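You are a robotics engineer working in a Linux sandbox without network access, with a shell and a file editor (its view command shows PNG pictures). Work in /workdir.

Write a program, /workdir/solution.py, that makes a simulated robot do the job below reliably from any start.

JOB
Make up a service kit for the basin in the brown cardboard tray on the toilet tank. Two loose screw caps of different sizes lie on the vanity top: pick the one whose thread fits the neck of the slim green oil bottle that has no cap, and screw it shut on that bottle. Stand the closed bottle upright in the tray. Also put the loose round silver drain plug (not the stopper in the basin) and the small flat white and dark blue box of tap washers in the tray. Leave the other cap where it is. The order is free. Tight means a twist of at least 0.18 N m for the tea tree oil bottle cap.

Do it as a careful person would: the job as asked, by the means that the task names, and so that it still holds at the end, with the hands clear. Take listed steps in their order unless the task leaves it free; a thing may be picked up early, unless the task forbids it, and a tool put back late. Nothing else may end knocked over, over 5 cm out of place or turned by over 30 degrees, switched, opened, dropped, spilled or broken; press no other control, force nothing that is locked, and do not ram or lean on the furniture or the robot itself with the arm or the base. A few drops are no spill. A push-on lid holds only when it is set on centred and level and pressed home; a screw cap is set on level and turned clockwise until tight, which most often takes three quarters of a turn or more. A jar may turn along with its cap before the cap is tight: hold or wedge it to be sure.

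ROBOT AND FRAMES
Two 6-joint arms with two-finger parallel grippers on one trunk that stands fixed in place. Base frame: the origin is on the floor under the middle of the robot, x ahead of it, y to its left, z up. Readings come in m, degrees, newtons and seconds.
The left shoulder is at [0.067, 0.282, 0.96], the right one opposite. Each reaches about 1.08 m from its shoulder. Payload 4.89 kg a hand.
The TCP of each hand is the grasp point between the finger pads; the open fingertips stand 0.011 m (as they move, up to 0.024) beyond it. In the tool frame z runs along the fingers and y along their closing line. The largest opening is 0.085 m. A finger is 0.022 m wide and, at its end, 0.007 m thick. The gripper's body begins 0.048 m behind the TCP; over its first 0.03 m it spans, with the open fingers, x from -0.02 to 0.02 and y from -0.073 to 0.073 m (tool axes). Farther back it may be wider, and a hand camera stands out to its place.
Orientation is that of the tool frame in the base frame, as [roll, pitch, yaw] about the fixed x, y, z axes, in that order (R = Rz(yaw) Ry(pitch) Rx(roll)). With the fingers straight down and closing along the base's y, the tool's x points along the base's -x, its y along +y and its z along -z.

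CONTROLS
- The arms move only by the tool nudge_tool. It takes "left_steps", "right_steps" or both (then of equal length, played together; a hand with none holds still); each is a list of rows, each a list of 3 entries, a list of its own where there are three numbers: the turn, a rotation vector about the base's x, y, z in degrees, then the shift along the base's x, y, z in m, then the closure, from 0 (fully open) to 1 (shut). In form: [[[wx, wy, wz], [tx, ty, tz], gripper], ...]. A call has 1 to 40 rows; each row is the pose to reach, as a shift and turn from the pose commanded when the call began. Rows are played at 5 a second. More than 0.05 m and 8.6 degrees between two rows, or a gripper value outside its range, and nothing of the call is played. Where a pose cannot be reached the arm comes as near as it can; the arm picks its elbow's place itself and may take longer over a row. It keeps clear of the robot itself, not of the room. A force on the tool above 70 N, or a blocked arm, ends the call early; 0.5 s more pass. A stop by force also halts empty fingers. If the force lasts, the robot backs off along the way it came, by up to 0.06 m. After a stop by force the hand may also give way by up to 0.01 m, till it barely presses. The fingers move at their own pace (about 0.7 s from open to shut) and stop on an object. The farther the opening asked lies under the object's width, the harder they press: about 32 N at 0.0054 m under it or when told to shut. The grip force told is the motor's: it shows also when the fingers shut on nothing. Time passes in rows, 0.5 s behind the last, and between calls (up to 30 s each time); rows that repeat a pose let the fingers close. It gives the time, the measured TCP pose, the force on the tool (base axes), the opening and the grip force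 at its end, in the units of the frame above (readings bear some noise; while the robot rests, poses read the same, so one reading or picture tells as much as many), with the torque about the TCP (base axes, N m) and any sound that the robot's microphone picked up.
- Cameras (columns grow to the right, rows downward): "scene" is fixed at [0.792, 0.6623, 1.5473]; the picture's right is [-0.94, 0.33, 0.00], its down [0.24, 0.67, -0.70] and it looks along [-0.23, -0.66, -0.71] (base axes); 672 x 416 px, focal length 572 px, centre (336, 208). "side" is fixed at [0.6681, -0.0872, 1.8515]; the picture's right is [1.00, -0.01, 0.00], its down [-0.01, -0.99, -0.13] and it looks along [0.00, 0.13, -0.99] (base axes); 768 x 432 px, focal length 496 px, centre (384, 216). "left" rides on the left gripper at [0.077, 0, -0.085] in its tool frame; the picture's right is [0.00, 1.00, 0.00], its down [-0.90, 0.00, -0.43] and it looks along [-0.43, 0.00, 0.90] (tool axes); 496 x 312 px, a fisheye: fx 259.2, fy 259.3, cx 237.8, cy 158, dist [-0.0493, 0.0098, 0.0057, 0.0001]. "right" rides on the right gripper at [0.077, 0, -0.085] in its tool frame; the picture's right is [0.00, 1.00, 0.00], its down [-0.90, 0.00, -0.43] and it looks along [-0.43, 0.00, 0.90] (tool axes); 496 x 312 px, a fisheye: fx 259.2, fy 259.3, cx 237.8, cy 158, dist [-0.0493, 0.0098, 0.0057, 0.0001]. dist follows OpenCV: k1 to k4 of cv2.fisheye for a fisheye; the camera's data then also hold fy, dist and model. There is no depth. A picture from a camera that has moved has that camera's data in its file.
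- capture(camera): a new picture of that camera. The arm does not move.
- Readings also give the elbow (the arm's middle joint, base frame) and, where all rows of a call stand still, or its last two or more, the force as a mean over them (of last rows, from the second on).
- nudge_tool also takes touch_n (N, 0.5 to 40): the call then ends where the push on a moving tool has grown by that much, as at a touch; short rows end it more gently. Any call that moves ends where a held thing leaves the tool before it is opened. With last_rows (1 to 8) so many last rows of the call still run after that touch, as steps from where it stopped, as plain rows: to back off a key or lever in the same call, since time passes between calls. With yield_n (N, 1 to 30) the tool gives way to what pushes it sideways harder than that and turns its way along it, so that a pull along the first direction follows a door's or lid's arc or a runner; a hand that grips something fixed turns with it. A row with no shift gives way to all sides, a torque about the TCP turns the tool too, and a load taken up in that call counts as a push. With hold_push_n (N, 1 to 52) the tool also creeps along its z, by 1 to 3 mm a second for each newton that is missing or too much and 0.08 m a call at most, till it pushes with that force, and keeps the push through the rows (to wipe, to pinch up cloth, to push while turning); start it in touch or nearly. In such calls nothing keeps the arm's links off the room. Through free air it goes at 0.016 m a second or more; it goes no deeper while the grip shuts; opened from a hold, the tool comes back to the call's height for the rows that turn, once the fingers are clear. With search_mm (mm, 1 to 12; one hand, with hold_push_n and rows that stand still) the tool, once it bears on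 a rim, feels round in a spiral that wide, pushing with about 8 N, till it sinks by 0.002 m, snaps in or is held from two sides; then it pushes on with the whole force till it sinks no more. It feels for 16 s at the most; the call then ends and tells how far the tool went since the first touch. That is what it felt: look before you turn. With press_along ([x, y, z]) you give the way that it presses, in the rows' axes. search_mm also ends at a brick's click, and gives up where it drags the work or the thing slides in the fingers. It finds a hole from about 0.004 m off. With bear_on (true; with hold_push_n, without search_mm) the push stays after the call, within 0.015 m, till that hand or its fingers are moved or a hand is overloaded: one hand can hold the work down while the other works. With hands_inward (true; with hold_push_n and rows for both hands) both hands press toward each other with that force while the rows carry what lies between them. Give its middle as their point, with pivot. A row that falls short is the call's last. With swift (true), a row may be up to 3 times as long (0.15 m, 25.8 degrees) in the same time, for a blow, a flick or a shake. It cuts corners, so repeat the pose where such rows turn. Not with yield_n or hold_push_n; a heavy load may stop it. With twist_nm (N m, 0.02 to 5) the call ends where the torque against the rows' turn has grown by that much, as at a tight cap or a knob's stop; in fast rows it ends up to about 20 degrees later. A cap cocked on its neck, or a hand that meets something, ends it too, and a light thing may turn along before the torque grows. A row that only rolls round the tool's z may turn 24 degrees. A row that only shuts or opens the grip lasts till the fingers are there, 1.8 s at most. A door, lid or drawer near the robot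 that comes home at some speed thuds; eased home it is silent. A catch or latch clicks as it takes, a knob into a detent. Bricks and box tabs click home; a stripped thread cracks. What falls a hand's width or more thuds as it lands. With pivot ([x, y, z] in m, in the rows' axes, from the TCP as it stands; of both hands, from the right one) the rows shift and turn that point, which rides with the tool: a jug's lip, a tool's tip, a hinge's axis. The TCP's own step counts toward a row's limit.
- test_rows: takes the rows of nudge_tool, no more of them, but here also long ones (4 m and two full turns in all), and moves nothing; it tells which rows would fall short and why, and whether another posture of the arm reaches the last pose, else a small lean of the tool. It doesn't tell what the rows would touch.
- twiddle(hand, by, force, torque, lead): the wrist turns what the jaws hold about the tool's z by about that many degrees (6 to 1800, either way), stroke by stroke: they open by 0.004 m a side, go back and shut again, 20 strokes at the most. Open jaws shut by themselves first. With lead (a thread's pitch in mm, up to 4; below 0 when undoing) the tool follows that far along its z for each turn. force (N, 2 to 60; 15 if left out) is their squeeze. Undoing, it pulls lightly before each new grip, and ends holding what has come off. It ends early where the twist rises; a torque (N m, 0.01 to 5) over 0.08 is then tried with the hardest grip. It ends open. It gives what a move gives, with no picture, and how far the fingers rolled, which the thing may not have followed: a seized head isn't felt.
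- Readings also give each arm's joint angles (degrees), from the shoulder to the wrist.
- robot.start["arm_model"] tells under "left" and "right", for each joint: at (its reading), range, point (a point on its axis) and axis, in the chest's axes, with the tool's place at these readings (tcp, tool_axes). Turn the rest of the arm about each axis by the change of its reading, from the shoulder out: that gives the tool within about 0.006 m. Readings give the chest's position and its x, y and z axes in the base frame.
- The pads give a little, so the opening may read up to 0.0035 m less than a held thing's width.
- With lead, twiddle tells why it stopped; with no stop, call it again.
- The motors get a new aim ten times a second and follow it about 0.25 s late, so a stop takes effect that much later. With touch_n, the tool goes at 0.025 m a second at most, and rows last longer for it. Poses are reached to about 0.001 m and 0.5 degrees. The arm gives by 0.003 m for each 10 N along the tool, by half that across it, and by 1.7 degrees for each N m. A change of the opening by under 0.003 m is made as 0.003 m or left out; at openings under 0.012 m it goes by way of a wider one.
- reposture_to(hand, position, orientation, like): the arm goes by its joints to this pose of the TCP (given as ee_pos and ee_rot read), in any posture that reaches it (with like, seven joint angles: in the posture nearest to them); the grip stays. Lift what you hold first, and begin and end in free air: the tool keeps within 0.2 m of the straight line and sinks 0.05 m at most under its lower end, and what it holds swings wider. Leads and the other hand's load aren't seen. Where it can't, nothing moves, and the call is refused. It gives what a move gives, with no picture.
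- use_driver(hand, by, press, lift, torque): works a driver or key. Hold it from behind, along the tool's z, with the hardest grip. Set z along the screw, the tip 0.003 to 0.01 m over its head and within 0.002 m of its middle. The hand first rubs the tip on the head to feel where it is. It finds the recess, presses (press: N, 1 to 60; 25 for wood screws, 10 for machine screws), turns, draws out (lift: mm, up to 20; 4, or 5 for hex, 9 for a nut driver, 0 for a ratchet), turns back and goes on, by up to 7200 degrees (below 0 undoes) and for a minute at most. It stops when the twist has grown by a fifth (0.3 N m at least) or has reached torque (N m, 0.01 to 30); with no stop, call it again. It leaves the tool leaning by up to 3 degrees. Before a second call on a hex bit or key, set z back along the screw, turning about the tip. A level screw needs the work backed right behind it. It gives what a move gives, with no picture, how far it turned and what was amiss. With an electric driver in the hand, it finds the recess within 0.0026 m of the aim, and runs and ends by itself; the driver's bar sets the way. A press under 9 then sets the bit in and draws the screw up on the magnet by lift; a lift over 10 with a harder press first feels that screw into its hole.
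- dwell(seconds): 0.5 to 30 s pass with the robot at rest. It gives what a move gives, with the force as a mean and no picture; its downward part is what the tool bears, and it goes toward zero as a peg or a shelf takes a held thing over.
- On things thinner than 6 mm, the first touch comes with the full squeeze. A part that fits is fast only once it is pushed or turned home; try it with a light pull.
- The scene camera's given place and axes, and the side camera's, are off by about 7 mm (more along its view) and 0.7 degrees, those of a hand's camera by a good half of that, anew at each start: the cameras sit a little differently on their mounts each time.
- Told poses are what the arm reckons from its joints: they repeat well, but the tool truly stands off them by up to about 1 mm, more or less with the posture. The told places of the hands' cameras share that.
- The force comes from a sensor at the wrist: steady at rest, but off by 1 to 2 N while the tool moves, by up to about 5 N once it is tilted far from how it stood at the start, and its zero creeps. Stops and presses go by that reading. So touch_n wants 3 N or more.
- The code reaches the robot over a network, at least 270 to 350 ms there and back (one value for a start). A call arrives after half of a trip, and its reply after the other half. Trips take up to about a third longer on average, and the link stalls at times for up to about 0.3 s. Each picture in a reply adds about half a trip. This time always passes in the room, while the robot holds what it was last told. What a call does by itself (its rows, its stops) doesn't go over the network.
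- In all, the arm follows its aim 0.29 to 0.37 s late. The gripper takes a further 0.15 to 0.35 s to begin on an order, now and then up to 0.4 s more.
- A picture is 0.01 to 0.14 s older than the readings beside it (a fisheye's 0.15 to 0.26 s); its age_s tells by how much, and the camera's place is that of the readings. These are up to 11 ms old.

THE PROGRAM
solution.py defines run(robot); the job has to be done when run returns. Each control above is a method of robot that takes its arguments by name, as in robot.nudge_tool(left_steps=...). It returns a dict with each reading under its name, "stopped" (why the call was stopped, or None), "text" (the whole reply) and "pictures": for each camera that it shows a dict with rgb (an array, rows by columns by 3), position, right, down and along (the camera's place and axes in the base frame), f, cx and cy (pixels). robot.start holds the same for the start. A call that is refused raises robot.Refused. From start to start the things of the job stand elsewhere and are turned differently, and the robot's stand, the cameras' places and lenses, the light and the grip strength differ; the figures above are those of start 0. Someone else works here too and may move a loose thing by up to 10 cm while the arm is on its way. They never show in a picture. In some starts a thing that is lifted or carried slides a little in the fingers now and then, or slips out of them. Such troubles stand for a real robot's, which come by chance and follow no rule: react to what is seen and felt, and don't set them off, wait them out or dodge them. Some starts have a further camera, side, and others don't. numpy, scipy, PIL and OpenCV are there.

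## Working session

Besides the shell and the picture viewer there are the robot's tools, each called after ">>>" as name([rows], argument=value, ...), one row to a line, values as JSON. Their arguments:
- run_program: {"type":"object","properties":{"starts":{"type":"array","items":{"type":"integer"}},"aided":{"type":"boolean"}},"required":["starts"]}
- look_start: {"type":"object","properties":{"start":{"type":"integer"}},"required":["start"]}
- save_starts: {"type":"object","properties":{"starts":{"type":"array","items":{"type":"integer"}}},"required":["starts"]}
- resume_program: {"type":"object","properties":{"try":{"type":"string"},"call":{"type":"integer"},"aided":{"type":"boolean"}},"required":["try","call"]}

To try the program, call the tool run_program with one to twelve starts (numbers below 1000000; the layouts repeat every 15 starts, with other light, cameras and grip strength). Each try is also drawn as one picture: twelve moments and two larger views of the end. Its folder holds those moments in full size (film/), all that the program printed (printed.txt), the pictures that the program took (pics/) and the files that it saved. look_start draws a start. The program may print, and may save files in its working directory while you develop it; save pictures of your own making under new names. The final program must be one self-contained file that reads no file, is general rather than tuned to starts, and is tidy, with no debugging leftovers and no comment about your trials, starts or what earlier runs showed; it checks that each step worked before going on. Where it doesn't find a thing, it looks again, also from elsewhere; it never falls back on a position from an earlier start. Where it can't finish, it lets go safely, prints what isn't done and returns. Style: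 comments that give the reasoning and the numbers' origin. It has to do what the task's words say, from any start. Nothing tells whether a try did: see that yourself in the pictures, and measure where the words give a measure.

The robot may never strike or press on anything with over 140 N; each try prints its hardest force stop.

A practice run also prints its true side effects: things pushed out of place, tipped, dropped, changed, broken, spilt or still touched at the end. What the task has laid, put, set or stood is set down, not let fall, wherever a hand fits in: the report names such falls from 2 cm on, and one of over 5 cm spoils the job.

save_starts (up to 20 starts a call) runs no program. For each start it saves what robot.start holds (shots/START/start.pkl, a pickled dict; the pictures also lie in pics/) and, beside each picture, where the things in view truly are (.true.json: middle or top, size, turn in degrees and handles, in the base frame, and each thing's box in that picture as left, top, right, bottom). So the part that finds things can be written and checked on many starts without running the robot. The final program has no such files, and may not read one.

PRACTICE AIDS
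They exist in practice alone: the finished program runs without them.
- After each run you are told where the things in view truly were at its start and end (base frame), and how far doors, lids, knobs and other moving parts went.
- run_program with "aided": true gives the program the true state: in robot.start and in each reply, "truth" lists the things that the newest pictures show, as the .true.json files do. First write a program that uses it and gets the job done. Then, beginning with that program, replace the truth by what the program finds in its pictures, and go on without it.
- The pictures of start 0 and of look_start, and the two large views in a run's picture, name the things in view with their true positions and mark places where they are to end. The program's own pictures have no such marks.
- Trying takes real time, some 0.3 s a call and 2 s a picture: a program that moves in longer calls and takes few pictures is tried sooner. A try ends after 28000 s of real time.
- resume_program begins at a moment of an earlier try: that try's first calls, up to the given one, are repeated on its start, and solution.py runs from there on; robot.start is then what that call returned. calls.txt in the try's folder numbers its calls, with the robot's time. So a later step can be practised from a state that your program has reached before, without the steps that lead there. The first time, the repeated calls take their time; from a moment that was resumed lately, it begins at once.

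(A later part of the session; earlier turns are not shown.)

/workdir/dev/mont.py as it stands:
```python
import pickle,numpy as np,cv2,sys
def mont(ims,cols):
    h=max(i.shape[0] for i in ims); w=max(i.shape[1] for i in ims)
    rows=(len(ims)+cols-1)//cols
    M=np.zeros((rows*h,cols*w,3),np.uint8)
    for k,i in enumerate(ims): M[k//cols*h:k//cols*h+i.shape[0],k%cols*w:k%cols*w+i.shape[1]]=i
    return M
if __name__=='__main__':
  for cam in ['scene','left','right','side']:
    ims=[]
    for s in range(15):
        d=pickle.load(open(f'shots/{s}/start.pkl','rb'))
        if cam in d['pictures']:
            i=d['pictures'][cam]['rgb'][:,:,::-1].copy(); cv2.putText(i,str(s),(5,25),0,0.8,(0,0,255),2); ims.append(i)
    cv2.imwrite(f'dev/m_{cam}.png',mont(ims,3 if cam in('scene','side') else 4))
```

View /workdir/dev/m_scene.png

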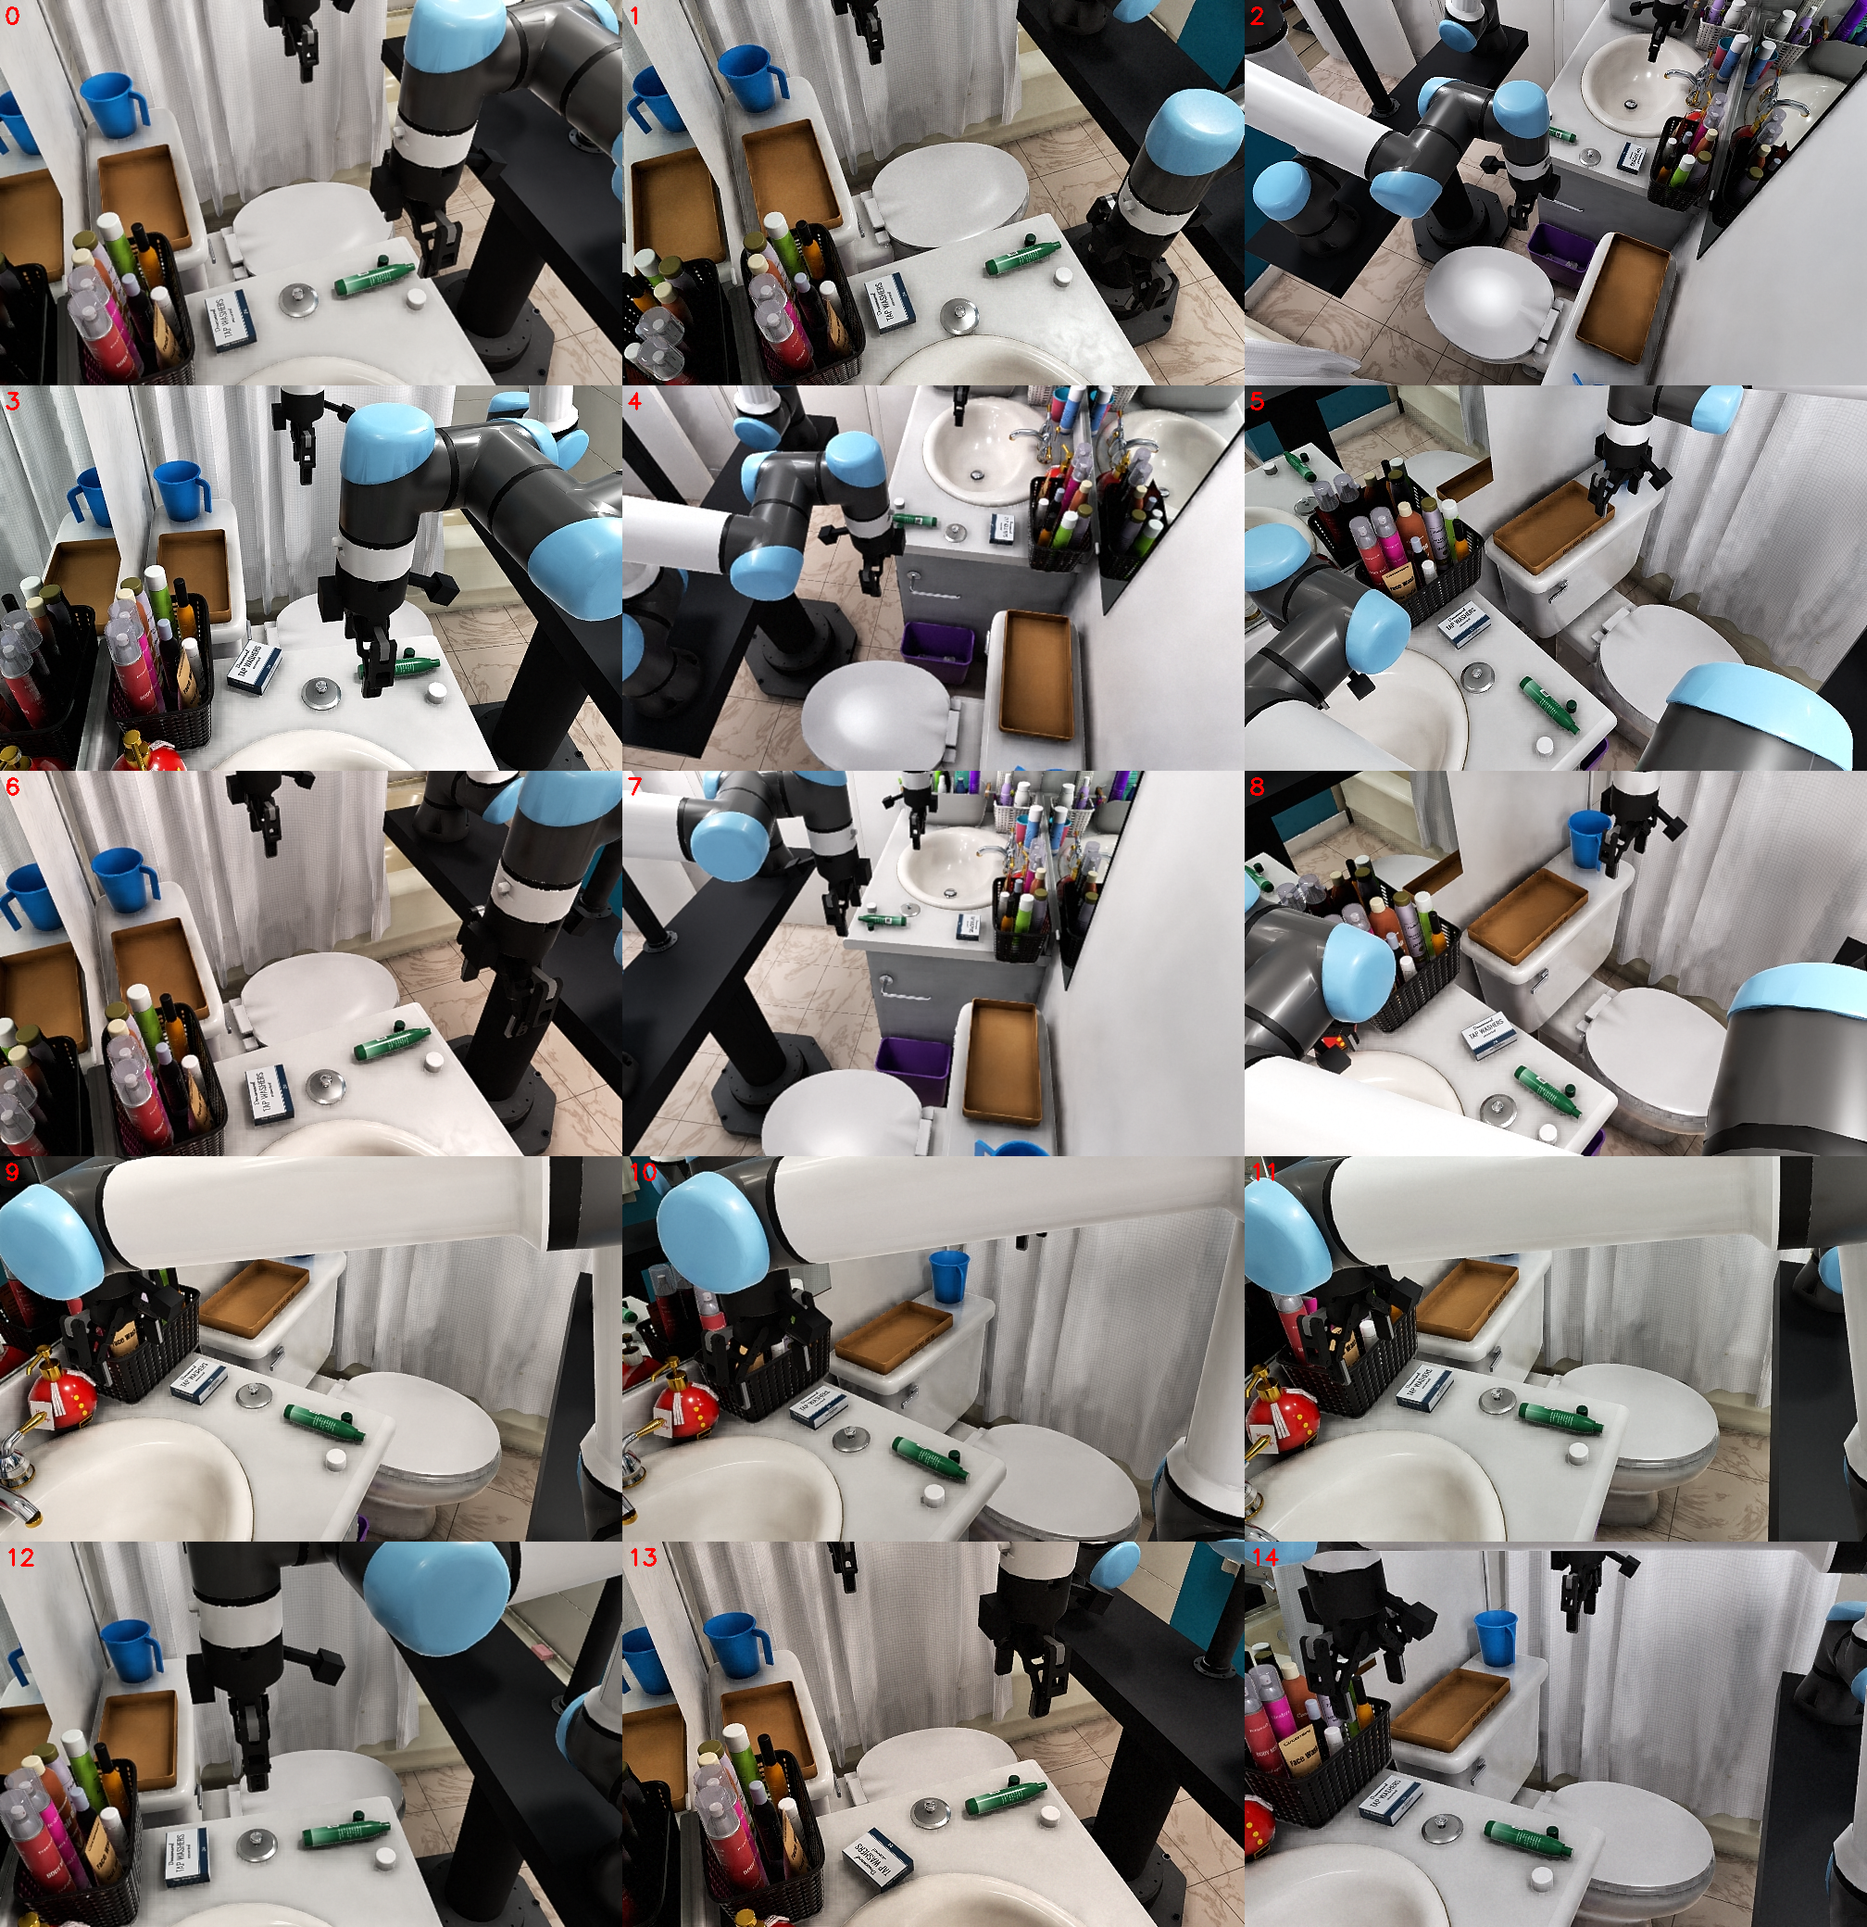

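View /workdir/dev/m_left.png

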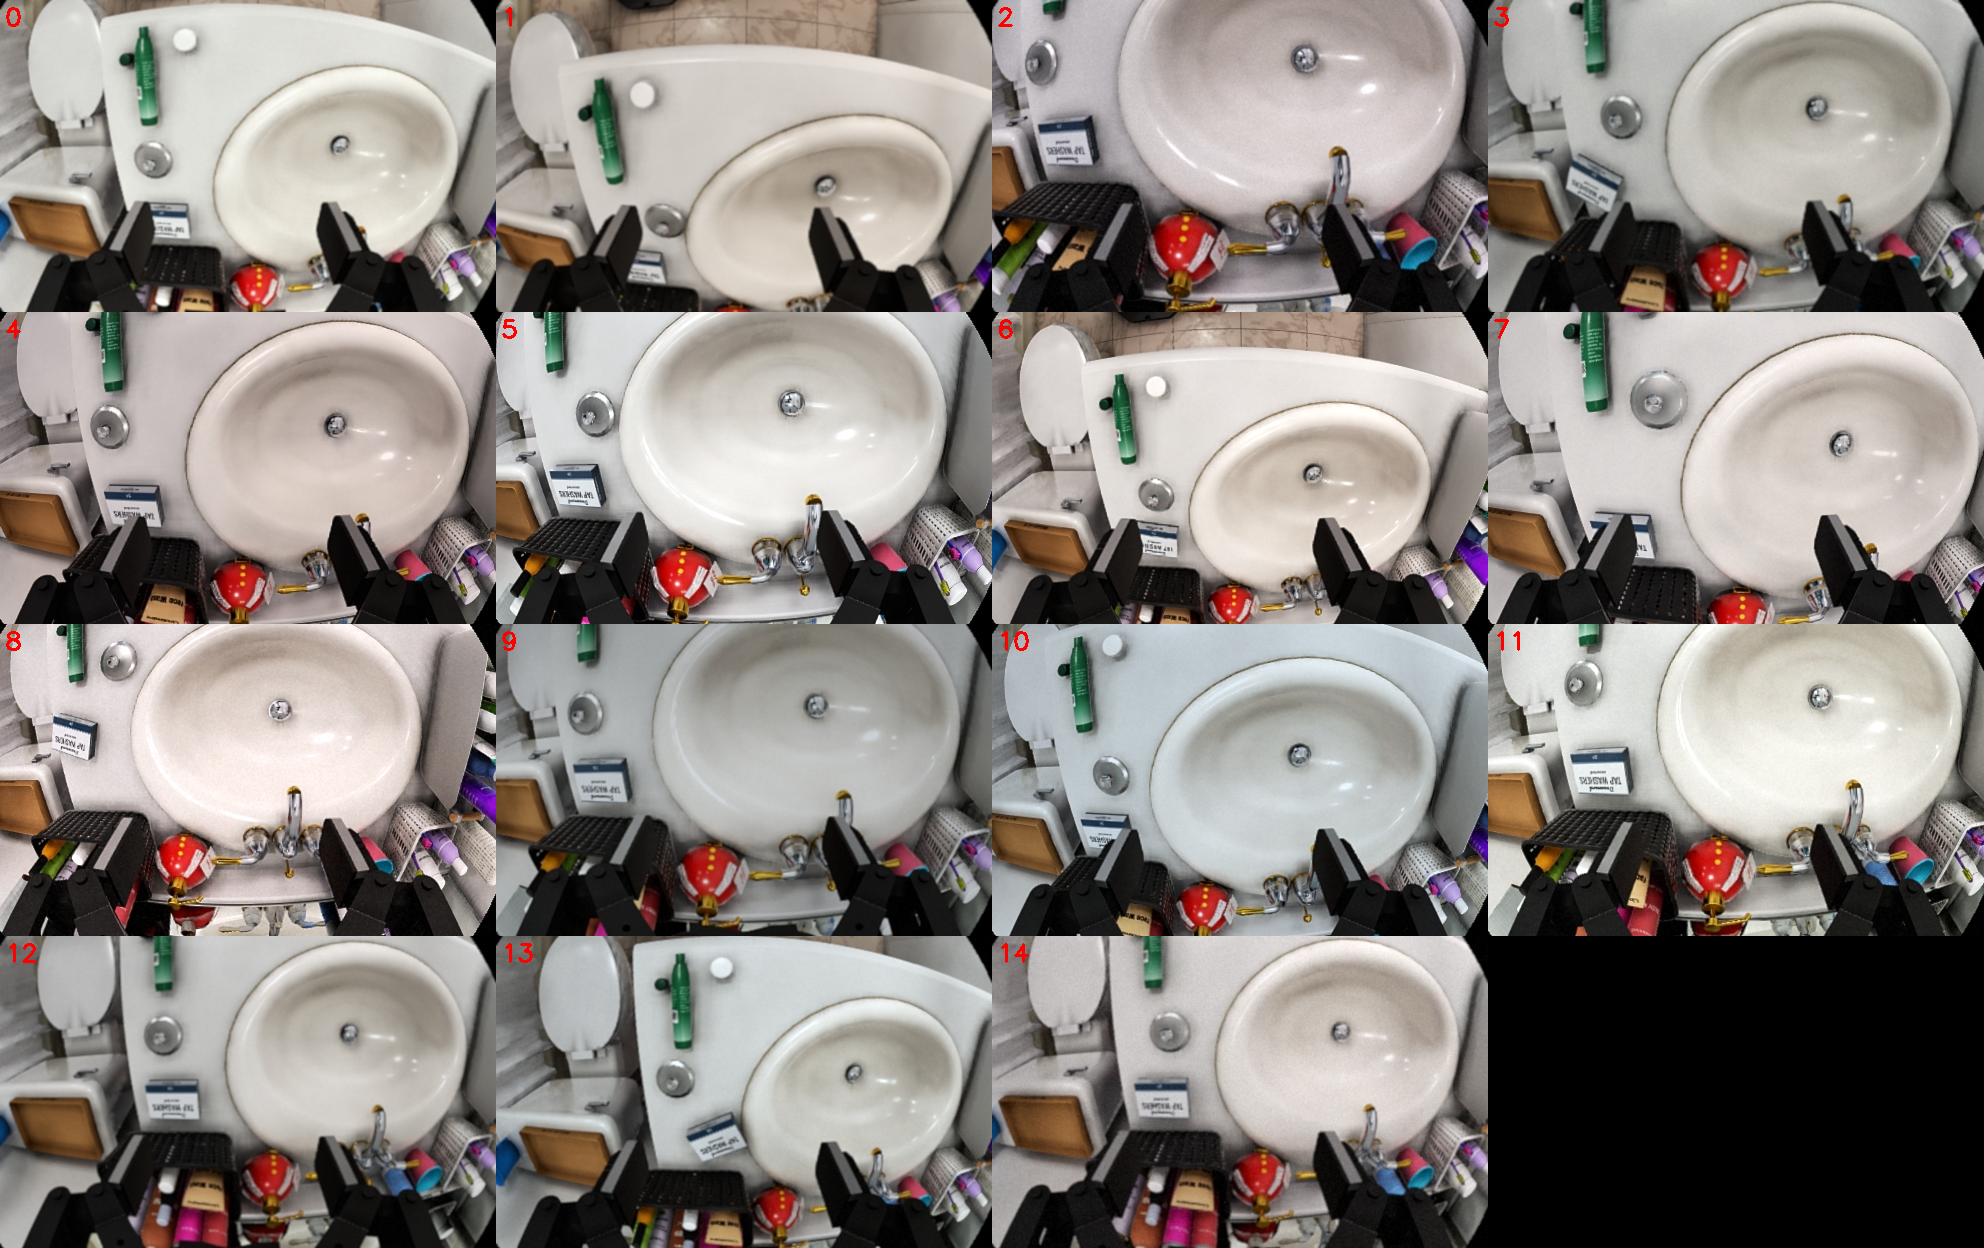

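```bash
cd /workdir; cat > dev/base.py <<'E'
import numpy as np, cv2, pickle
from scipy.spatial.transform import Rotation as Rot
def Rz(a): return Rot.from_euler('z',a,degrees=True).as_matrix()
def Ry(a): return Rot.from_euler('y',a,degrees=True).as_matrix()
def Rx(a): return Rot.from_euler('x',a,degrees=True).as_matrix()
DOWN=np.diag([-1.,1.,-1.])
class Bot:
    def __init__(s,robot):
        s.r=robot; s.last=robot.start; s.grip={'left':0.,'right':0.}; s.log=[]
    def pose(s,h):
        return np.array(s.last[h+'_ee_pos']),Rot.from_euler('xyz',s.last[h+'_ee_rot'],degrees=True).as_matrix()
    def go(s,h,p=None,R=None,g=None,step=0.04,turn=8,hold=0,**kw):
        p0,R0=s.pose(h)
        p=p0 if p is None else np.array(p,float); R=R0 if R is None else R
        if g is not None: s.grip[h]=g
        w=Rot.from_matrix(R@R0.T).as_rotvec(degrees=True); d=p-p0
        n=max(1,int(np.ceil(max(np.linalg.norm(d)/step,np.linalg.norm(w)/turn))))
        rows=[[list(map(float,w*k/n)),list(map(float,d*k/n)),float(s.grip[h])] for k in range(1,n+1)]
        rows+= [rows[-1]]*hold
        s.last=s.r.nudge_tool(**{h+'_steps':rows},**kw)
        p1,R1=s.pose(h)
        print(h,'->',np.round(p,4),'at',p1,'rot err',round(float(Rot.from_matrix(R@R1.T).magnitude()*57.3),2),s.last['stopped'],s.last[h+'_wrist_force'],s.last[h+'_gripper_width'],s.last[h+'_joint angles'],list(s.last['pictures']))
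        return s.last
    def snap(s,c,tag=''):
        r=s.r.capture(camera=c); s.log.append((tag,c,r['pictures'][c],r.get('truth'),dict((k,v) for k,v in s.last.items() if k!='pictures')))
        return r['pictures'][c]
    def save(s): pickle.dump(s.log,open('log.pkl','wb'))
E
cat dev/base.py > solution.py; cat >> solution.py <<'E'
def run(robot):
    b=Bot(robot)
    r=b.go('left',[0.50,0.19,1.05],DOWN); print(r['text']); print(r.keys())
    r=robot.capture(camera='left'); print(r['text'], r.keys())
    b.snap('left','survey')
    b.go('left',[0.50,0.18,0.88],DOWN); b.snap('left','bottle')
    b.go('left',[0.47,0.17,0.85],DOWN); b.snap('left','neck')
    b.go('left',[0.645,0.173,0.85],DOWN); b.snap('left','plug')
    b.go('left',[0.70,0.18,0.88],DOWN); b.snap('left','box'); b.snap('scene'); b.snap('side')
    b.go('left',[0.62,0.18,0.88],Rz(0)@Ry(-30)@DOWN); b.snap('left','boxlow')
    b.go('left',[0.55,0.35,1.05],DOWN)
    b.go('right',[0.80,-0.2,0.95],DOWN); b.snap('right','tray')
    b.go('right',[0.82,-0.2,0.85],DOWN); b.snap('right','tray2'); b.snap('scene')
    b.go('right',[0.60,-0.1,1.0],DOWN)
    b.go('right',[0.76,-0.02,0.92],Rz(90)@Ry(-30)@DOWN); b.snap('right','boxside'); b.snap('scene'); b.snap('side')
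    b.save()
E
```

```text
(no output)
```

>>> run_program(starts=[0], aided=true)

```text
start 0: the program ran to its end; ended at 31 s after 26 calls; force stops 0; side effects: none; picture: runs/002_start0/film.png
truly, at the start (base frame, m): tea tree oil bottle middle [0.508, 0.18, 0.794], turned -90.0 degrees; plug middle [0.647, 0.173, 0.793], turned 110.0 degrees; bulb tray top [0.875, -0.2, 0.723], turned -90.0 degrees; tap washer box middle [0.765, 0.18, 0.792], turned -90.0 degrees; mouthwash bottle cap middle [0.46, 0.24, 0.79], turned -90.0 degrees; tea tree oil bottle cap middle [0.48, 0.15, 0.79], turned -90.0 degrees; nail remover bottle cap middle [0.856, 0.181, 0.906], turned -90.0 degrees; serum bottle cap middle [0.887, 0.178, 0.947], turned -90.0 degrees; face wash tube middle [0.863, 0.242, 0.869], turned -98.0 degrees; body mist can cap middle [0.926, 0.255, 1.011], turned -110.0 degrees; body mist can button middle [0.926, 0.255, 1.011], slid to -0.0 (shut 0.0, open 0.003); body mist can cap middle [0.928, 0.212, 1.006], turned -110.0 degrees; body mist can button middle [0.928, 0.212, 1.009], slid to -0.0 (shut 0.0, open 0.003); nail remover bottle middle [0.856, 0.181, 0.847], turned -90.0 degrees; soap dispenser pump middle [0.919, 0.358, 0.925], slid to -0.0 (shut 0.0, open 0.014); argan oil bottle cap middle [0.866, 0.092, 0.941], turned -90.0 degrees
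truly, at the end (base frame, m): tea tree oil bottle middle [0.508, 0.18, 0.794], turned -90.0 degrees; plug middle [0.647, 0.173, 0.793], turned 110.0 degrees; bulb tray top [0.875, -0.2, 0.723], turned -90.0 degrees; tap washer box middle [0.765, 0.18, 0.792], turned -90.0 degrees; argan oil bottle cap middle [0.866, 0.092, 0.941], turned -90.0 degrees; argan oil bottle middle [0.866, 0.092, 0.872], turned -90.0 degrees; aloe gel bottle middle [0.902, 0.081, 0.88], turned -90.0 degrees; aloe gel bottle cap middle [0.902, 0.081, 0.967], turned -90.0 degrees; micellar water bottle middle [0.935, 0.106, 0.88], turned -90.0 degrees; nail remover bottle cap middle [0.856, 0.181, 0.906], turned -90.0 degrees; micellar water bottle cap middle [0.935, 0.106, 0.975], turned -90.0 degrees; nail remover bottle middle [0.856, 0.181, 0.847], turned -90.0 degrees; serum bottle cap middle [0.887, 0.178, 0.947], turned -90.0 degrees; serum bottle middle [0.887, 0.178, 0.87], turned -90.0 degrees; hair oil bottle middle [0.933, 0.16, 0.894], turned -105.0 degrees; toiletry basket middle [0.899, 0.171, 0.839], turned -88.0 degrees
truly, parts that move: body mist can button slides from 0 (shut) to 3 (open) mm: -0 at the start, -0 to -0 on the way, -0 at the end; soap dispenser pump slides from 0 (shut) to 14 (open) mm: -0 at the start, -0 to -0 on the way, -0 at the end; right tip-out tray turns from 0 (shut) to 42 (open) degrees: -0 at the start, -0 to -0 on the way, -0 at the end; flush lever turns from 0 (shut) to 35 (open) degrees: -0 at the start, -0 to -0 on the way, -0 at the end
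t_joint angles: [12.1, -0.4, 0.0, 104.1, 103.9, 90.2, 12.0]
left_elbow: [0.056, 0.4141, 1.385]
right_ee_pos: [0.5462, -0.1247, 1.048]
right_ee_rot: [180.0, 0.0, -180.0]
right_wrist_force: [0.5, 0.0, -0.1]
right_wrist_torque: [0.0, 0.07, -0.01]
right_gripper_width: 0.0851
right_grip_force: 0.0
right_joint angles: [17.6, 9.6, 0.0, 93.5, 103.1, 90.0, 17.7]
right_elbow: [0.126, -0.3919, 1.3789]
left joints allow a turn about the tool's z of: [180.0, -160.0]
chest position: [-0.0002, 0.0, 0.96]
chest axes: [[1.0, 0.0, -0.0001], [0.0, 1.0, 0.0], [0.0001, 0.0, 1.0]]
dict_keys(['stopped', 'text', 'time_s', 'left_ee_pos', 'left_ee_rot', 'left_wrist_force', 'left_wrist_torque', 'left_gripper_width', 'left_grip_force', 'left_joint angles', 'left_elbow', 'right_ee_pos', 'right_ee_rot', 'right_wrist_force', 'right_wrist_torque', 'right_gripper_width', 'right_grip_force', 'right_joint angles', 'right_elbow', "left joints allow a turn about the tool's z of", 'chest position', 'chest axes', 'truth', 'pictures'])
taken dict_keys(['stopped', 'text', 'taken', 'truth', 'pictures'])
left -> [0.5  0.18 0.88] at [0.4999 0.1806 0.8798] rot err 0.14 None [0.6, -0.3, -0.5] 0.0851 [13.0, 11.4, 0.0, 119.1, 130.7, 90.0, 13.0] []
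left -> [0.47 0.17 0.85] at [0.4696 0.1698 0.8504] rot err 0.2 None [-0.3, -0.2, -0.2] 0.0851 [15.2, 12.1, 0.0, 124.1, 136.4, 90.0, 15.2] []
left -> [0.645 0.173 0.85 ] at [0.6458 0.1735 0.8493] rot err 0.61 None [-1.0, -0.6, -0.4] 0.0851 [10.6, 29.8, 0.0, 97.3, 126.5, 90.0, 10.6] []
left -> [0.7  0.18 0.88] at [0.6997 0.1797 0.8808] rot err 0.14 None [-0.9, -1.0, 0.3] 0.0851 [9.2, 32.8, 0.0, 87.0, 119.8, 89.9, 9.2] []
left -> [0.62 0.18 0.88] at [0.6193 0.18   0.8795] rot err 0.5 None [-1.3, -1.7, 1.1] 0.0851 [13.1, 22.1, 0.0, 121.4, 173.2, 96.5, 11.7] []
left -> [0.55 0.35 1.05] at [0.5503 0.3496 1.0502] rot err 0.37 None [-0.3, -1.0, -0.1] 0.0851 [-7.7, -0.7, 0.0, 104.4, 103.9, 89.7, -7.8] []
right -> [ 0.8  -0.2   0.95] at [ 0.8001 -0.2     0.9507] rot err 0.14 None [-0.1, 0.5, 0.1] 0.0851 [6.5, 41.0, 0.0, 61.9, 102.8, 89.9, 6.5] []
right -> [ 0.82 -0.2   0.85] at [ 0.8194 -0.1999  0.8497] rot err 0.1 None [0.3, 0.0, 0.1] 0.0851 [6.4, 48.4, 0.0, 64.3, 112.6, 90.1, 6.5] []
right -> [ 0.6 -0.1  1. ] at [ 0.6005 -0.1001  0.9999] rot err 0.3 None [0.6, 0.0, -0.3] 0.0851 [18.4, 19.2, 0.0, 88.5, 107.9, 90.3, 18.5] []
right -> [ 0.76 -0.02  0.92] at [ 0.7597 -0.0198  0.9202] rot err 0.2 None [-0.7, 0.6, -0.5] 0.0851 [11.5, 41.9, 0.0, 71.9, 120.1, 60.6, -76.9] []
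```

```bash
cd /workdir; ls runs/002_start0 runs/002_start0/pics runs/002_start0/film | head -80; cat runs/002_start0/calls.txt | cut -c1-150 | head -30; cat > dev/showlog.py <<'E'
import pickle,sys,cv2,numpy as np
from mont import mont
L=pickle.load(open(sys.argv[1],'rb'))
sel=sys.argv[2].split(',') ; sc=float(sys.argv[3]); cols=int(sys.argv[4])
ims=[]
for k,(tag,c,p,t,r) in enumerate(L):
    if tag in sel or str(k) in sel:
        i=cv2.resize(p['rgb'][:,:,::-1],None,fx=sc,fy=sc,interpolation=cv2.INTER_CUBIC); cv2.putText(i,f'{k} {tag}',(5,25),0,0.8,(0,0,255),2); ims.append(i)
cv2.imwrite('/workdir/dev/v.png',mont(ims,cols))
E
python3 dev/showlog.py runs/002_start0/log.pkl survey,bottle,neck,plug,box,boxlow,tray,boxside 1.8 2; python3 -c "
import pickle
L=pickle.load(open('runs/002_start0/log.pkl','rb'))
T={}
for l in L:
    for t in l[3]: T[t['name']]=t
for n,t in T.items(): print(n,t.get('centre',t.get('top')),t.get('size'),t.get('yaw'),t.get('foot_top_z'))
"
```

```text
runs/002_start0:
calls.txt
film
film.png
log.pkl
pics
printed.txt
solution.py

runs/002_start0/film:
00_0s.png
01_5s.png
02_11s.png
03_11s.png
04_12s.png
05_18s.png
06_23s.png
07_23s.png
08_30s.png
09_30s.png
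10_31s.png
11_31s.png

runs/002_start0/pics:
000_left.json
000_left.png
000_right.json
000_right.png
000_scene.json
000_scene.png
000_side.json
000_side.png
002_left.json
002_left.png
003_left.json
003_left.png
005_left.json
005_left.png
008_left.json
008_left.png
010_left.json
010_left.png
013_left.json
013_left.png
014_scene.json
014_scene.png
015_side.json
015_side.png
017_left.json
017_left.png
021_right.json
021_right.png
023_right.json
023_right.png
025_scene.json
025_scene.png
029_right.json
029_right.png
030_scene.json
030_scene.png
031_side.json
031_side.png
1 1.6 s nudge_tool
2 2.0 s capture
3 2.5 s capture
4 4.8 s nudge_tool
5 5.2 s capture
6 6.7 s nudge_tool
7 7.1 s capture
8 9.2 s nudge_tool
9 9.6 s capture
10 11.2 s nudge_tool
11 11.6 s capture
12 12.2 s capture
13 12.8 s capture
14 14.8 s nudge_tool
15 15.2 s capture
16 17.8 s nudge_tool
17 20.4 s nudge_tool
18 20.7 s capture
19 22.5 s nudge_tool
20 22.9 s capture
21 23.4 s capture
22 26.1 s nudge_tool
23 29.6 s nudge_tool
24 30.0 s capture
25 30.6 s capture
26 31.1 s capture
tea tree oil bottle [0.508, 0.18, 0.794] [0.028, 0.028, 0.145] -90.0 [0.78, 0.808]
plug [0.647, 0.173, 0.793] [0.068, 0.068, 0.027] 110.0 [0.78, 0.807]
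bulb tray [0.875, -0.2, 0.723] [0.26, 0.13] -90.0 None
tap washer box [0.765, 0.18, 0.792] [0.09, 0.065, 0.025] -90.0 [0.78, 0.805]
tea tree oil bottle cap [0.48, 0.15, 0.79] [0.021, 0.02, 0.02] -90.0 [0.78, 0.8]
mouthwash bottle cap [0.46, 0.24, 0.79] [0.035, 0.032, 0.02] -90.0 [0.78, 0.8]
nail remover bottle cap [0.856, 0.181, 0.906] [0.026, 0.024, 0.02] -90.0 [0.896, 0.916]
argan oil bottle cap [0.866, 0.092, 0.941] [0.019, 0.018, 0.05] -90.0 [0.916, 0.966]
serum bottle cap [0.887, 0.178, 0.947] [0.019, 0.018, 0.03] -90.0 [0.932, 0.962]
nail remover bottle [0.856, 0.181, 0.847] [0.026, 0.026, 0.127] -90.0 [0.784, 0.911]
face wash tube [0.863, 0.242, 0.869] [0.06, 0.04, 0.154] -98.0 [0.791, 0.946]
aloe gel bottle cap [0.902, 0.081, 0.967] [0.034, 0.031, 0.03] -90.0 [0.952, 0.982]
argan oil bottle [0.866, 0.092, 0.872] [0.028, 0.028, 0.177] -90.0 [0.784, 0.961]
right tip-out tray [0.457, 0.339, 0.649] None None None
body mist can cap [0.928, 0.212, 1.006] [0.045, 0.04, 0.045] -110.0 [0.984, 1.029]
body mist can button [0.928, 0.212, 1.009] None None None
serum bottle [0.887, 0.178, 0.87] [0.03, 0.03, 0.173] -90.0 [0.784, 0.957]
toiletry basket [0.899, 0.171, 0.839] [0.245, 0.145, 0.118] -88.0 [0.78, 0.898]
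aloe gel bottle [0.902, 0.081, 0.88] [0.033, 0.033, 0.193] -90.0 [0.784, 0.977]
body mist can [0.928, 0.212, 0.892] [0.04, 0.04, 0.217] -110.0 [0.784, 1.001]
hair oil bottle [0.933, 0.16, 0.894] [0.058, 0.036, 0.22] -105.0 [0.784, 1.004]
toilet tank lid [0.876, -0.293, 0.698] [0.52, 0.222, 0.043] -90.0 [0.677, 0.72]
flush lever [0.766, -0.111, 0.64] None None None
micellar water bottle cap [0.935, 0.106, 0.975] [0.035, 0.032, 0.014] -90.0 [0.968, 0.982]
micellar water bottle [0.935, 0.106, 0.88] [0.04, 0.04, 0.193] -90.0 [0.784, 0.977]
bath jug [0.886, -0.477, 0.782] [0.151, 0.109, 0.125] 145.0 [0.72, 0.845]
```

View /workdir/dev/v.png

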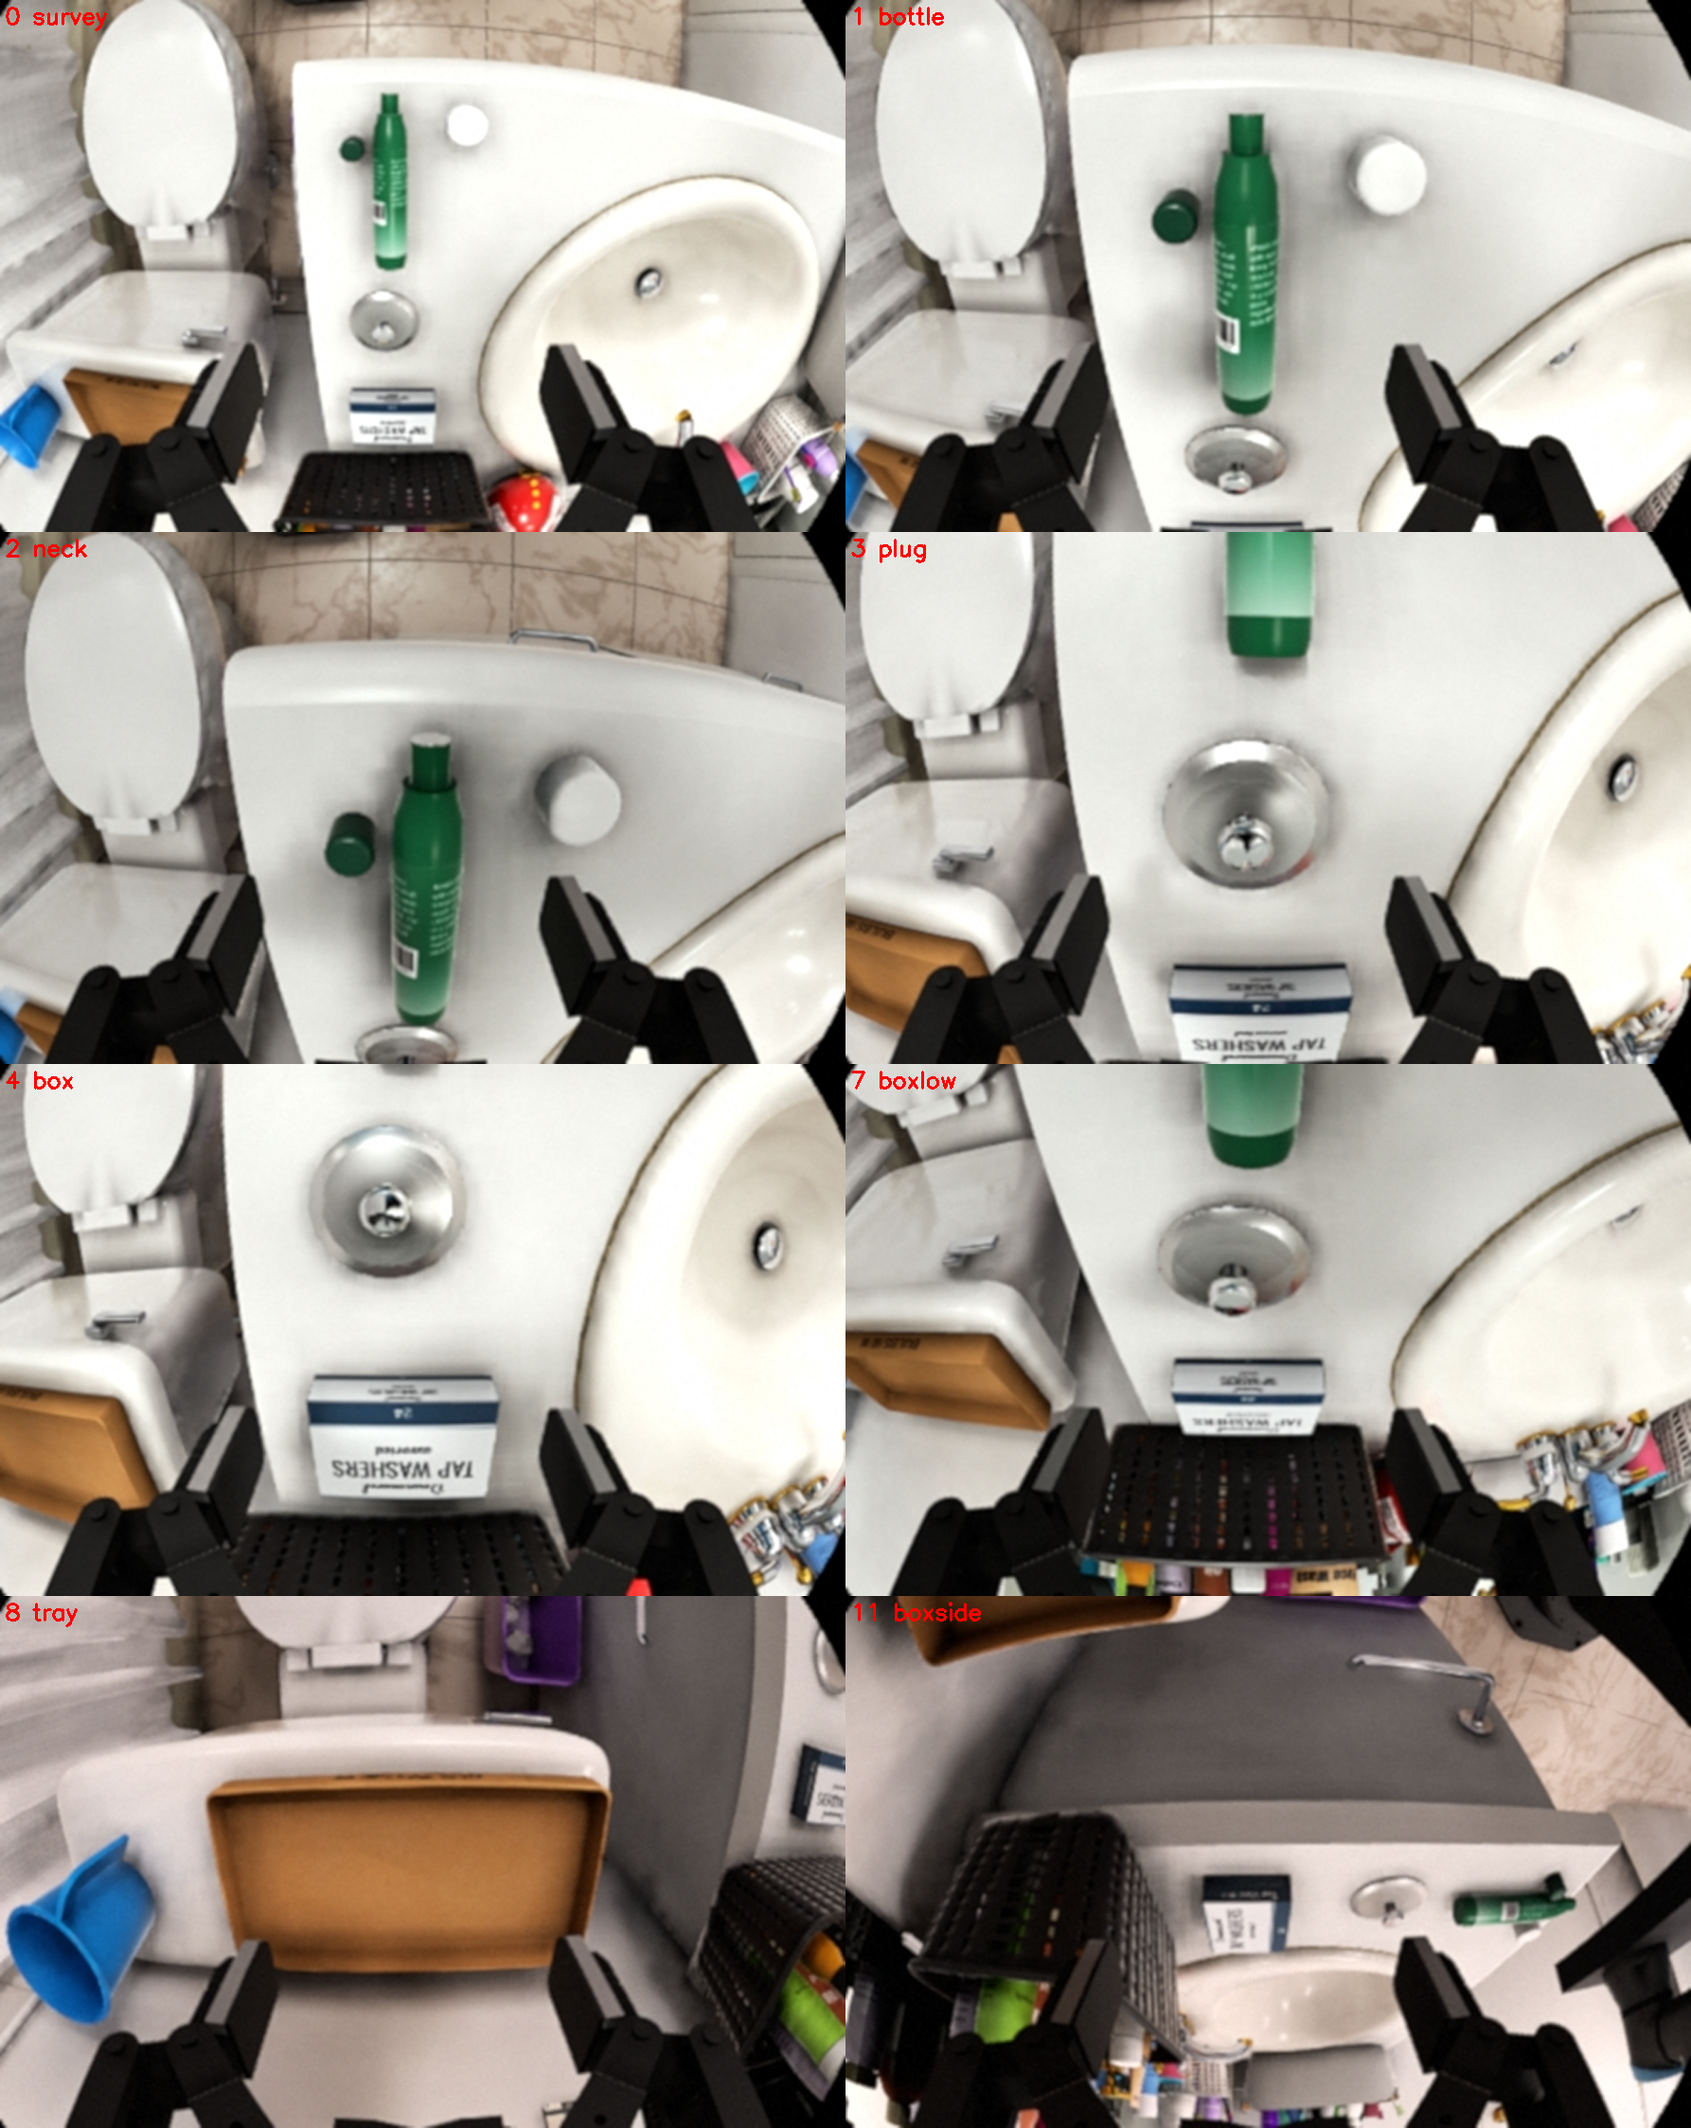

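```bash
cd /workdir; cat > dev/kin.py <<'E'
import numpy as np,pickle
from scipy.spatial.transform import Rotation as Rot
from base import *
class Arm:
    def __init__(s,start,h):
        m=start['arm_model'][h]; J=[0,1,3,4,5,6]
        s.at=np.array(m['at'])[J]; s.rng=np.array(m['range'])[J]
        s.pt=np.array(m['point'])[J]+start['chest position']; s.ax=np.array(m['axis'])[J]; s.ax/=np.linalg.norm(s.ax,axis=1)[:,None]
        s.tcp=np.array(m['tcp'])+start['chest position']; s.R=np.array(m['tool_axes']).T
    def fk(s,q):
        R=np.eye(3); t=np.zeros(3); P=[];A=[]
        for p,a,d in zip(s.pt,s.ax,np.radians(q-s.at)):
            P.append(R@p+t);A.append(R@a)
            Q=Rot.from_rotvec(a*d).as_matrix(); t=t+R@(p-Q@p); R=R@Q
        return R@s.tcp+t,R@s.R,np.array(P),np.array(A)
    def ik(s,p,R,q):
        q=q.copy()
        for i in range(60):
            p1,R1,P,A=s.fk(q); e=np.r_[p-p1,0.3*Rot.from_matrix(R@R1.T).as_rotvec()]
            if np.linalg.norm(e)<2e-4: break
            J=np.vstack([np.cross(A,p1-P).T,0.3*A.T])
            d=np.degrees(np.linalg.solve(J.T@J+1e-4*np.eye(6),J.T@e)); d*=min(1,15/np.abs(d).max())
            q=np.clip(q+d,s.rng[:,0],s.rng[:,1])
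        return q,np.linalg.norm(e)
    def path(s,q,p,R,n=12):
        p0,R0,_,_=s.fk(q); w=Rot.from_matrix(R@R0.T).as_rotvec(); worst=0
        for k in range(1,n+1):
            q,e=s.ik(p0+(p-p0)*k/n,Rot.from_rotvec(w*k/n).as_matrix()@R0,q); worst=max(worst,e)
        return q,worst
if __name__=='__main__':
    np.set_printoptions(precision=3,suppress=True,linewidth=150)
    st=pickle.load(open('/workdir/shots/0/start.pkl','rb'))
    L=Arm(st,'left'); Rr=Arm(st,'right')
    q0,e=L.path(L.at,np.array([.51,.18,.88]),DOWN); print(q0,e)
    for az in (0,20,40,50,60,70,80):
        q,e=L.path(q0,np.array([.51,.18,.89]),Rz(az)@Ry(90)@DOWN); print(az,q,round(e,4),L.fk(q)[2][2:].round(2).tolist())
    for p in ([.765,.18,.8],[.765,.23,.8],[.765,.28,.8],[.66,.26,.81],[.66,.31,.81]):
      for tilt in (0,15,25,35):
        for yaw in (-90,):
          q,e=Rr.path(Rr.at,np.array(p),Ry(-12)@Rx(tilt)@Rz(yaw)@DOWN); print(p,tilt,yaw,q.round(0),round(e,4))
    for p in ([.875,-.2,.74],[.875,-.07,.74],[.9,-.07,.74],[.875,-.15,.88],[.875,-.15,.97],[.875,-.15,1.03],[.925,-.15,.97]):
        q,e=Rr.path(Rr.at,np.array(p),DOWN); print(p,q.round(0),round(e,4))
E
cd dev; python3 kin.py; cd ..; python3 dev/showlog.py runs/002_start0/log.pkl 5,10,12,13 1.3 2
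```

```text
[ 12.838  12.583 117.549 130.135  90.002  12.836] 6.461613812707835e-07
0 [ 8.585 60.764 56.171 26.937 81.419  0.   ] 0.0 [[0.43, 0.36, 1.17], [0.77, 0.31, 0.99], [0.75, 0.18, 0.99], [0.65, 0.18, 0.89]]
20 [ 1.956 55.728 66.546 32.276 68.048  0.   ] 0.0 [[0.41, 0.4, 1.2], [0.74, 0.39, 0.99], [0.74, 0.26, 0.99], [0.64, 0.23, 0.89]]
40 [-4.498 49.361 79.657 39.02  54.502  0.001] 0.0 [[0.38, 0.44, 1.24], [0.69, 0.46, 0.99], [0.7, 0.34, 0.99], [0.62, 0.27, 0.89]]
50 [-7.579 45.894 86.794 42.69  47.583  0.001] 0.0 [[0.36, 0.45, 1.26], [0.65, 0.49, 0.99], [0.67, 0.37, 0.99], [0.6, 0.29, 0.89]]
60 [-10.505  42.323  94.149  46.474  40.508   0.001] 0.0 [[0.34, 0.47, 1.27], [0.61, 0.51, 0.99], [0.63, 0.39, 0.99], [0.58, 0.3, 0.89]]
70 [-13.211  38.697 101.618  50.319  33.212   0.003] 0.0 [[0.32, 0.47, 1.29], [0.56, 0.53, 0.99], [0.59, 0.41, 0.99], [0.56, 0.31, 0.89]]
80 [-15.612  35.064 109.105  54.178  25.609   0.008] 0.0001 [[0.3, 0.48, 1.31], [0.52, 0.54, 0.99], [0.55, 0.42, 0.99], [0.53, 0.32, 0.89]]
[0.765, 0.18, 0.8] 0 -90 [ 34.  69.  34. 113.  97. 123.] 0.0001
[0.765, 0.18, 0.8] 15 -90 [ 30.  64.  49. 130.  83. 120.] 0.0
[0.765, 0.18, 0.8] 25 -90 [ 28.  62.  56. 140.  73. 118.] 0.0
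[0.765, 0.18, 0.8] 35 -90 [ 25.  62.  60. 149.  64. 118.] 0.0
[0.765, 0.23, 0.8] 0 -90 [ 36.  84.   4.  98.  97. 126.] 0.0002
[0.765, 0.23, 0.8] 15 -90 [ 33.  70.  36. 124.  84. 122.] 0.0001
[0.765, 0.23, 0.8] 25 -90 [ 31.  67.  45. 135.  75. 121.] 0.0
[0.765, 0.23, 0.8] 35 -90 [ 28.  67.  51. 145.  65. 121.] 0.0
[0.765, 0.28, 0.8] 0 -90 [ 39.  96.   2.  82.  97. 128.] 0.2385
[0.765, 0.28, 0.8] 15 -90 [ 36.  81.  14. 113.  85. 125.] 0.0001
[0.765, 0.28, 0.8] 25 -90 [ 34.  74.  30. 129.  76. 124.] 0.0002
[0.765, 0.28, 0.8] 35 -90 [ 31.  73.  38. 140.  66. 124.] 0.0001
[0.66, 0.26, 0.81] 0 -90 [ 42.  66.  40. 114.  98. 132.] 0.0001
[0.66, 0.26, 0.81] 15 -90 [ 39.  60.  55. 134.  86. 128.] 0.0
[0.66, 0.26, 0.81] 25 -90 [ 37.  58.  62. 145.  77. 127.] 0.0
[0.66, 0.26, 0.81] 35 -90 [ 34.  58.  67. 156.  68. 126.] 0.0
[0.66, 0.31, 0.81] 0 -90 [ 45.  77.  17. 102.  98. 134.] 0.0001
[0.66, 0.31, 0.81] 15 -90 [ 42.  66.  42. 127.  87. 131.] 0.0001
[0.66, 0.31, 0.81] 25 -90 [ 39.  64.  51. 140.  78. 129.] 0.0
[0.66, 0.31, 0.81] 35 -90 [ 37.  63.  57. 152.  69. 129.] 0.0
[0.875, -0.2, 0.74] [  6.  63.  52. 115.  90.   6.] 0.0
[0.875, -0.07, 0.74] [ 15.  71.  36. 107.  90.  15.] 0.0001
[0.9, -0.07, 0.74] [ 14.  77.  23. 100.  90.  14.] 0.0001
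[0.875, -0.15, 0.88] [ 9. 58. 41. 99. 90.  9.] 0.0
[0.875, -0.15, 0.97] [ 9. 57. 30. 87. 90.  9.] 0.0001
[0.875, -0.15, 1.03] [ 9. 60. 14. 75. 90.  9.] 0.0001
[0.925, -0.15, 0.97] [ 9. 79.  2. 64. 90.  9.] 0.1769
```

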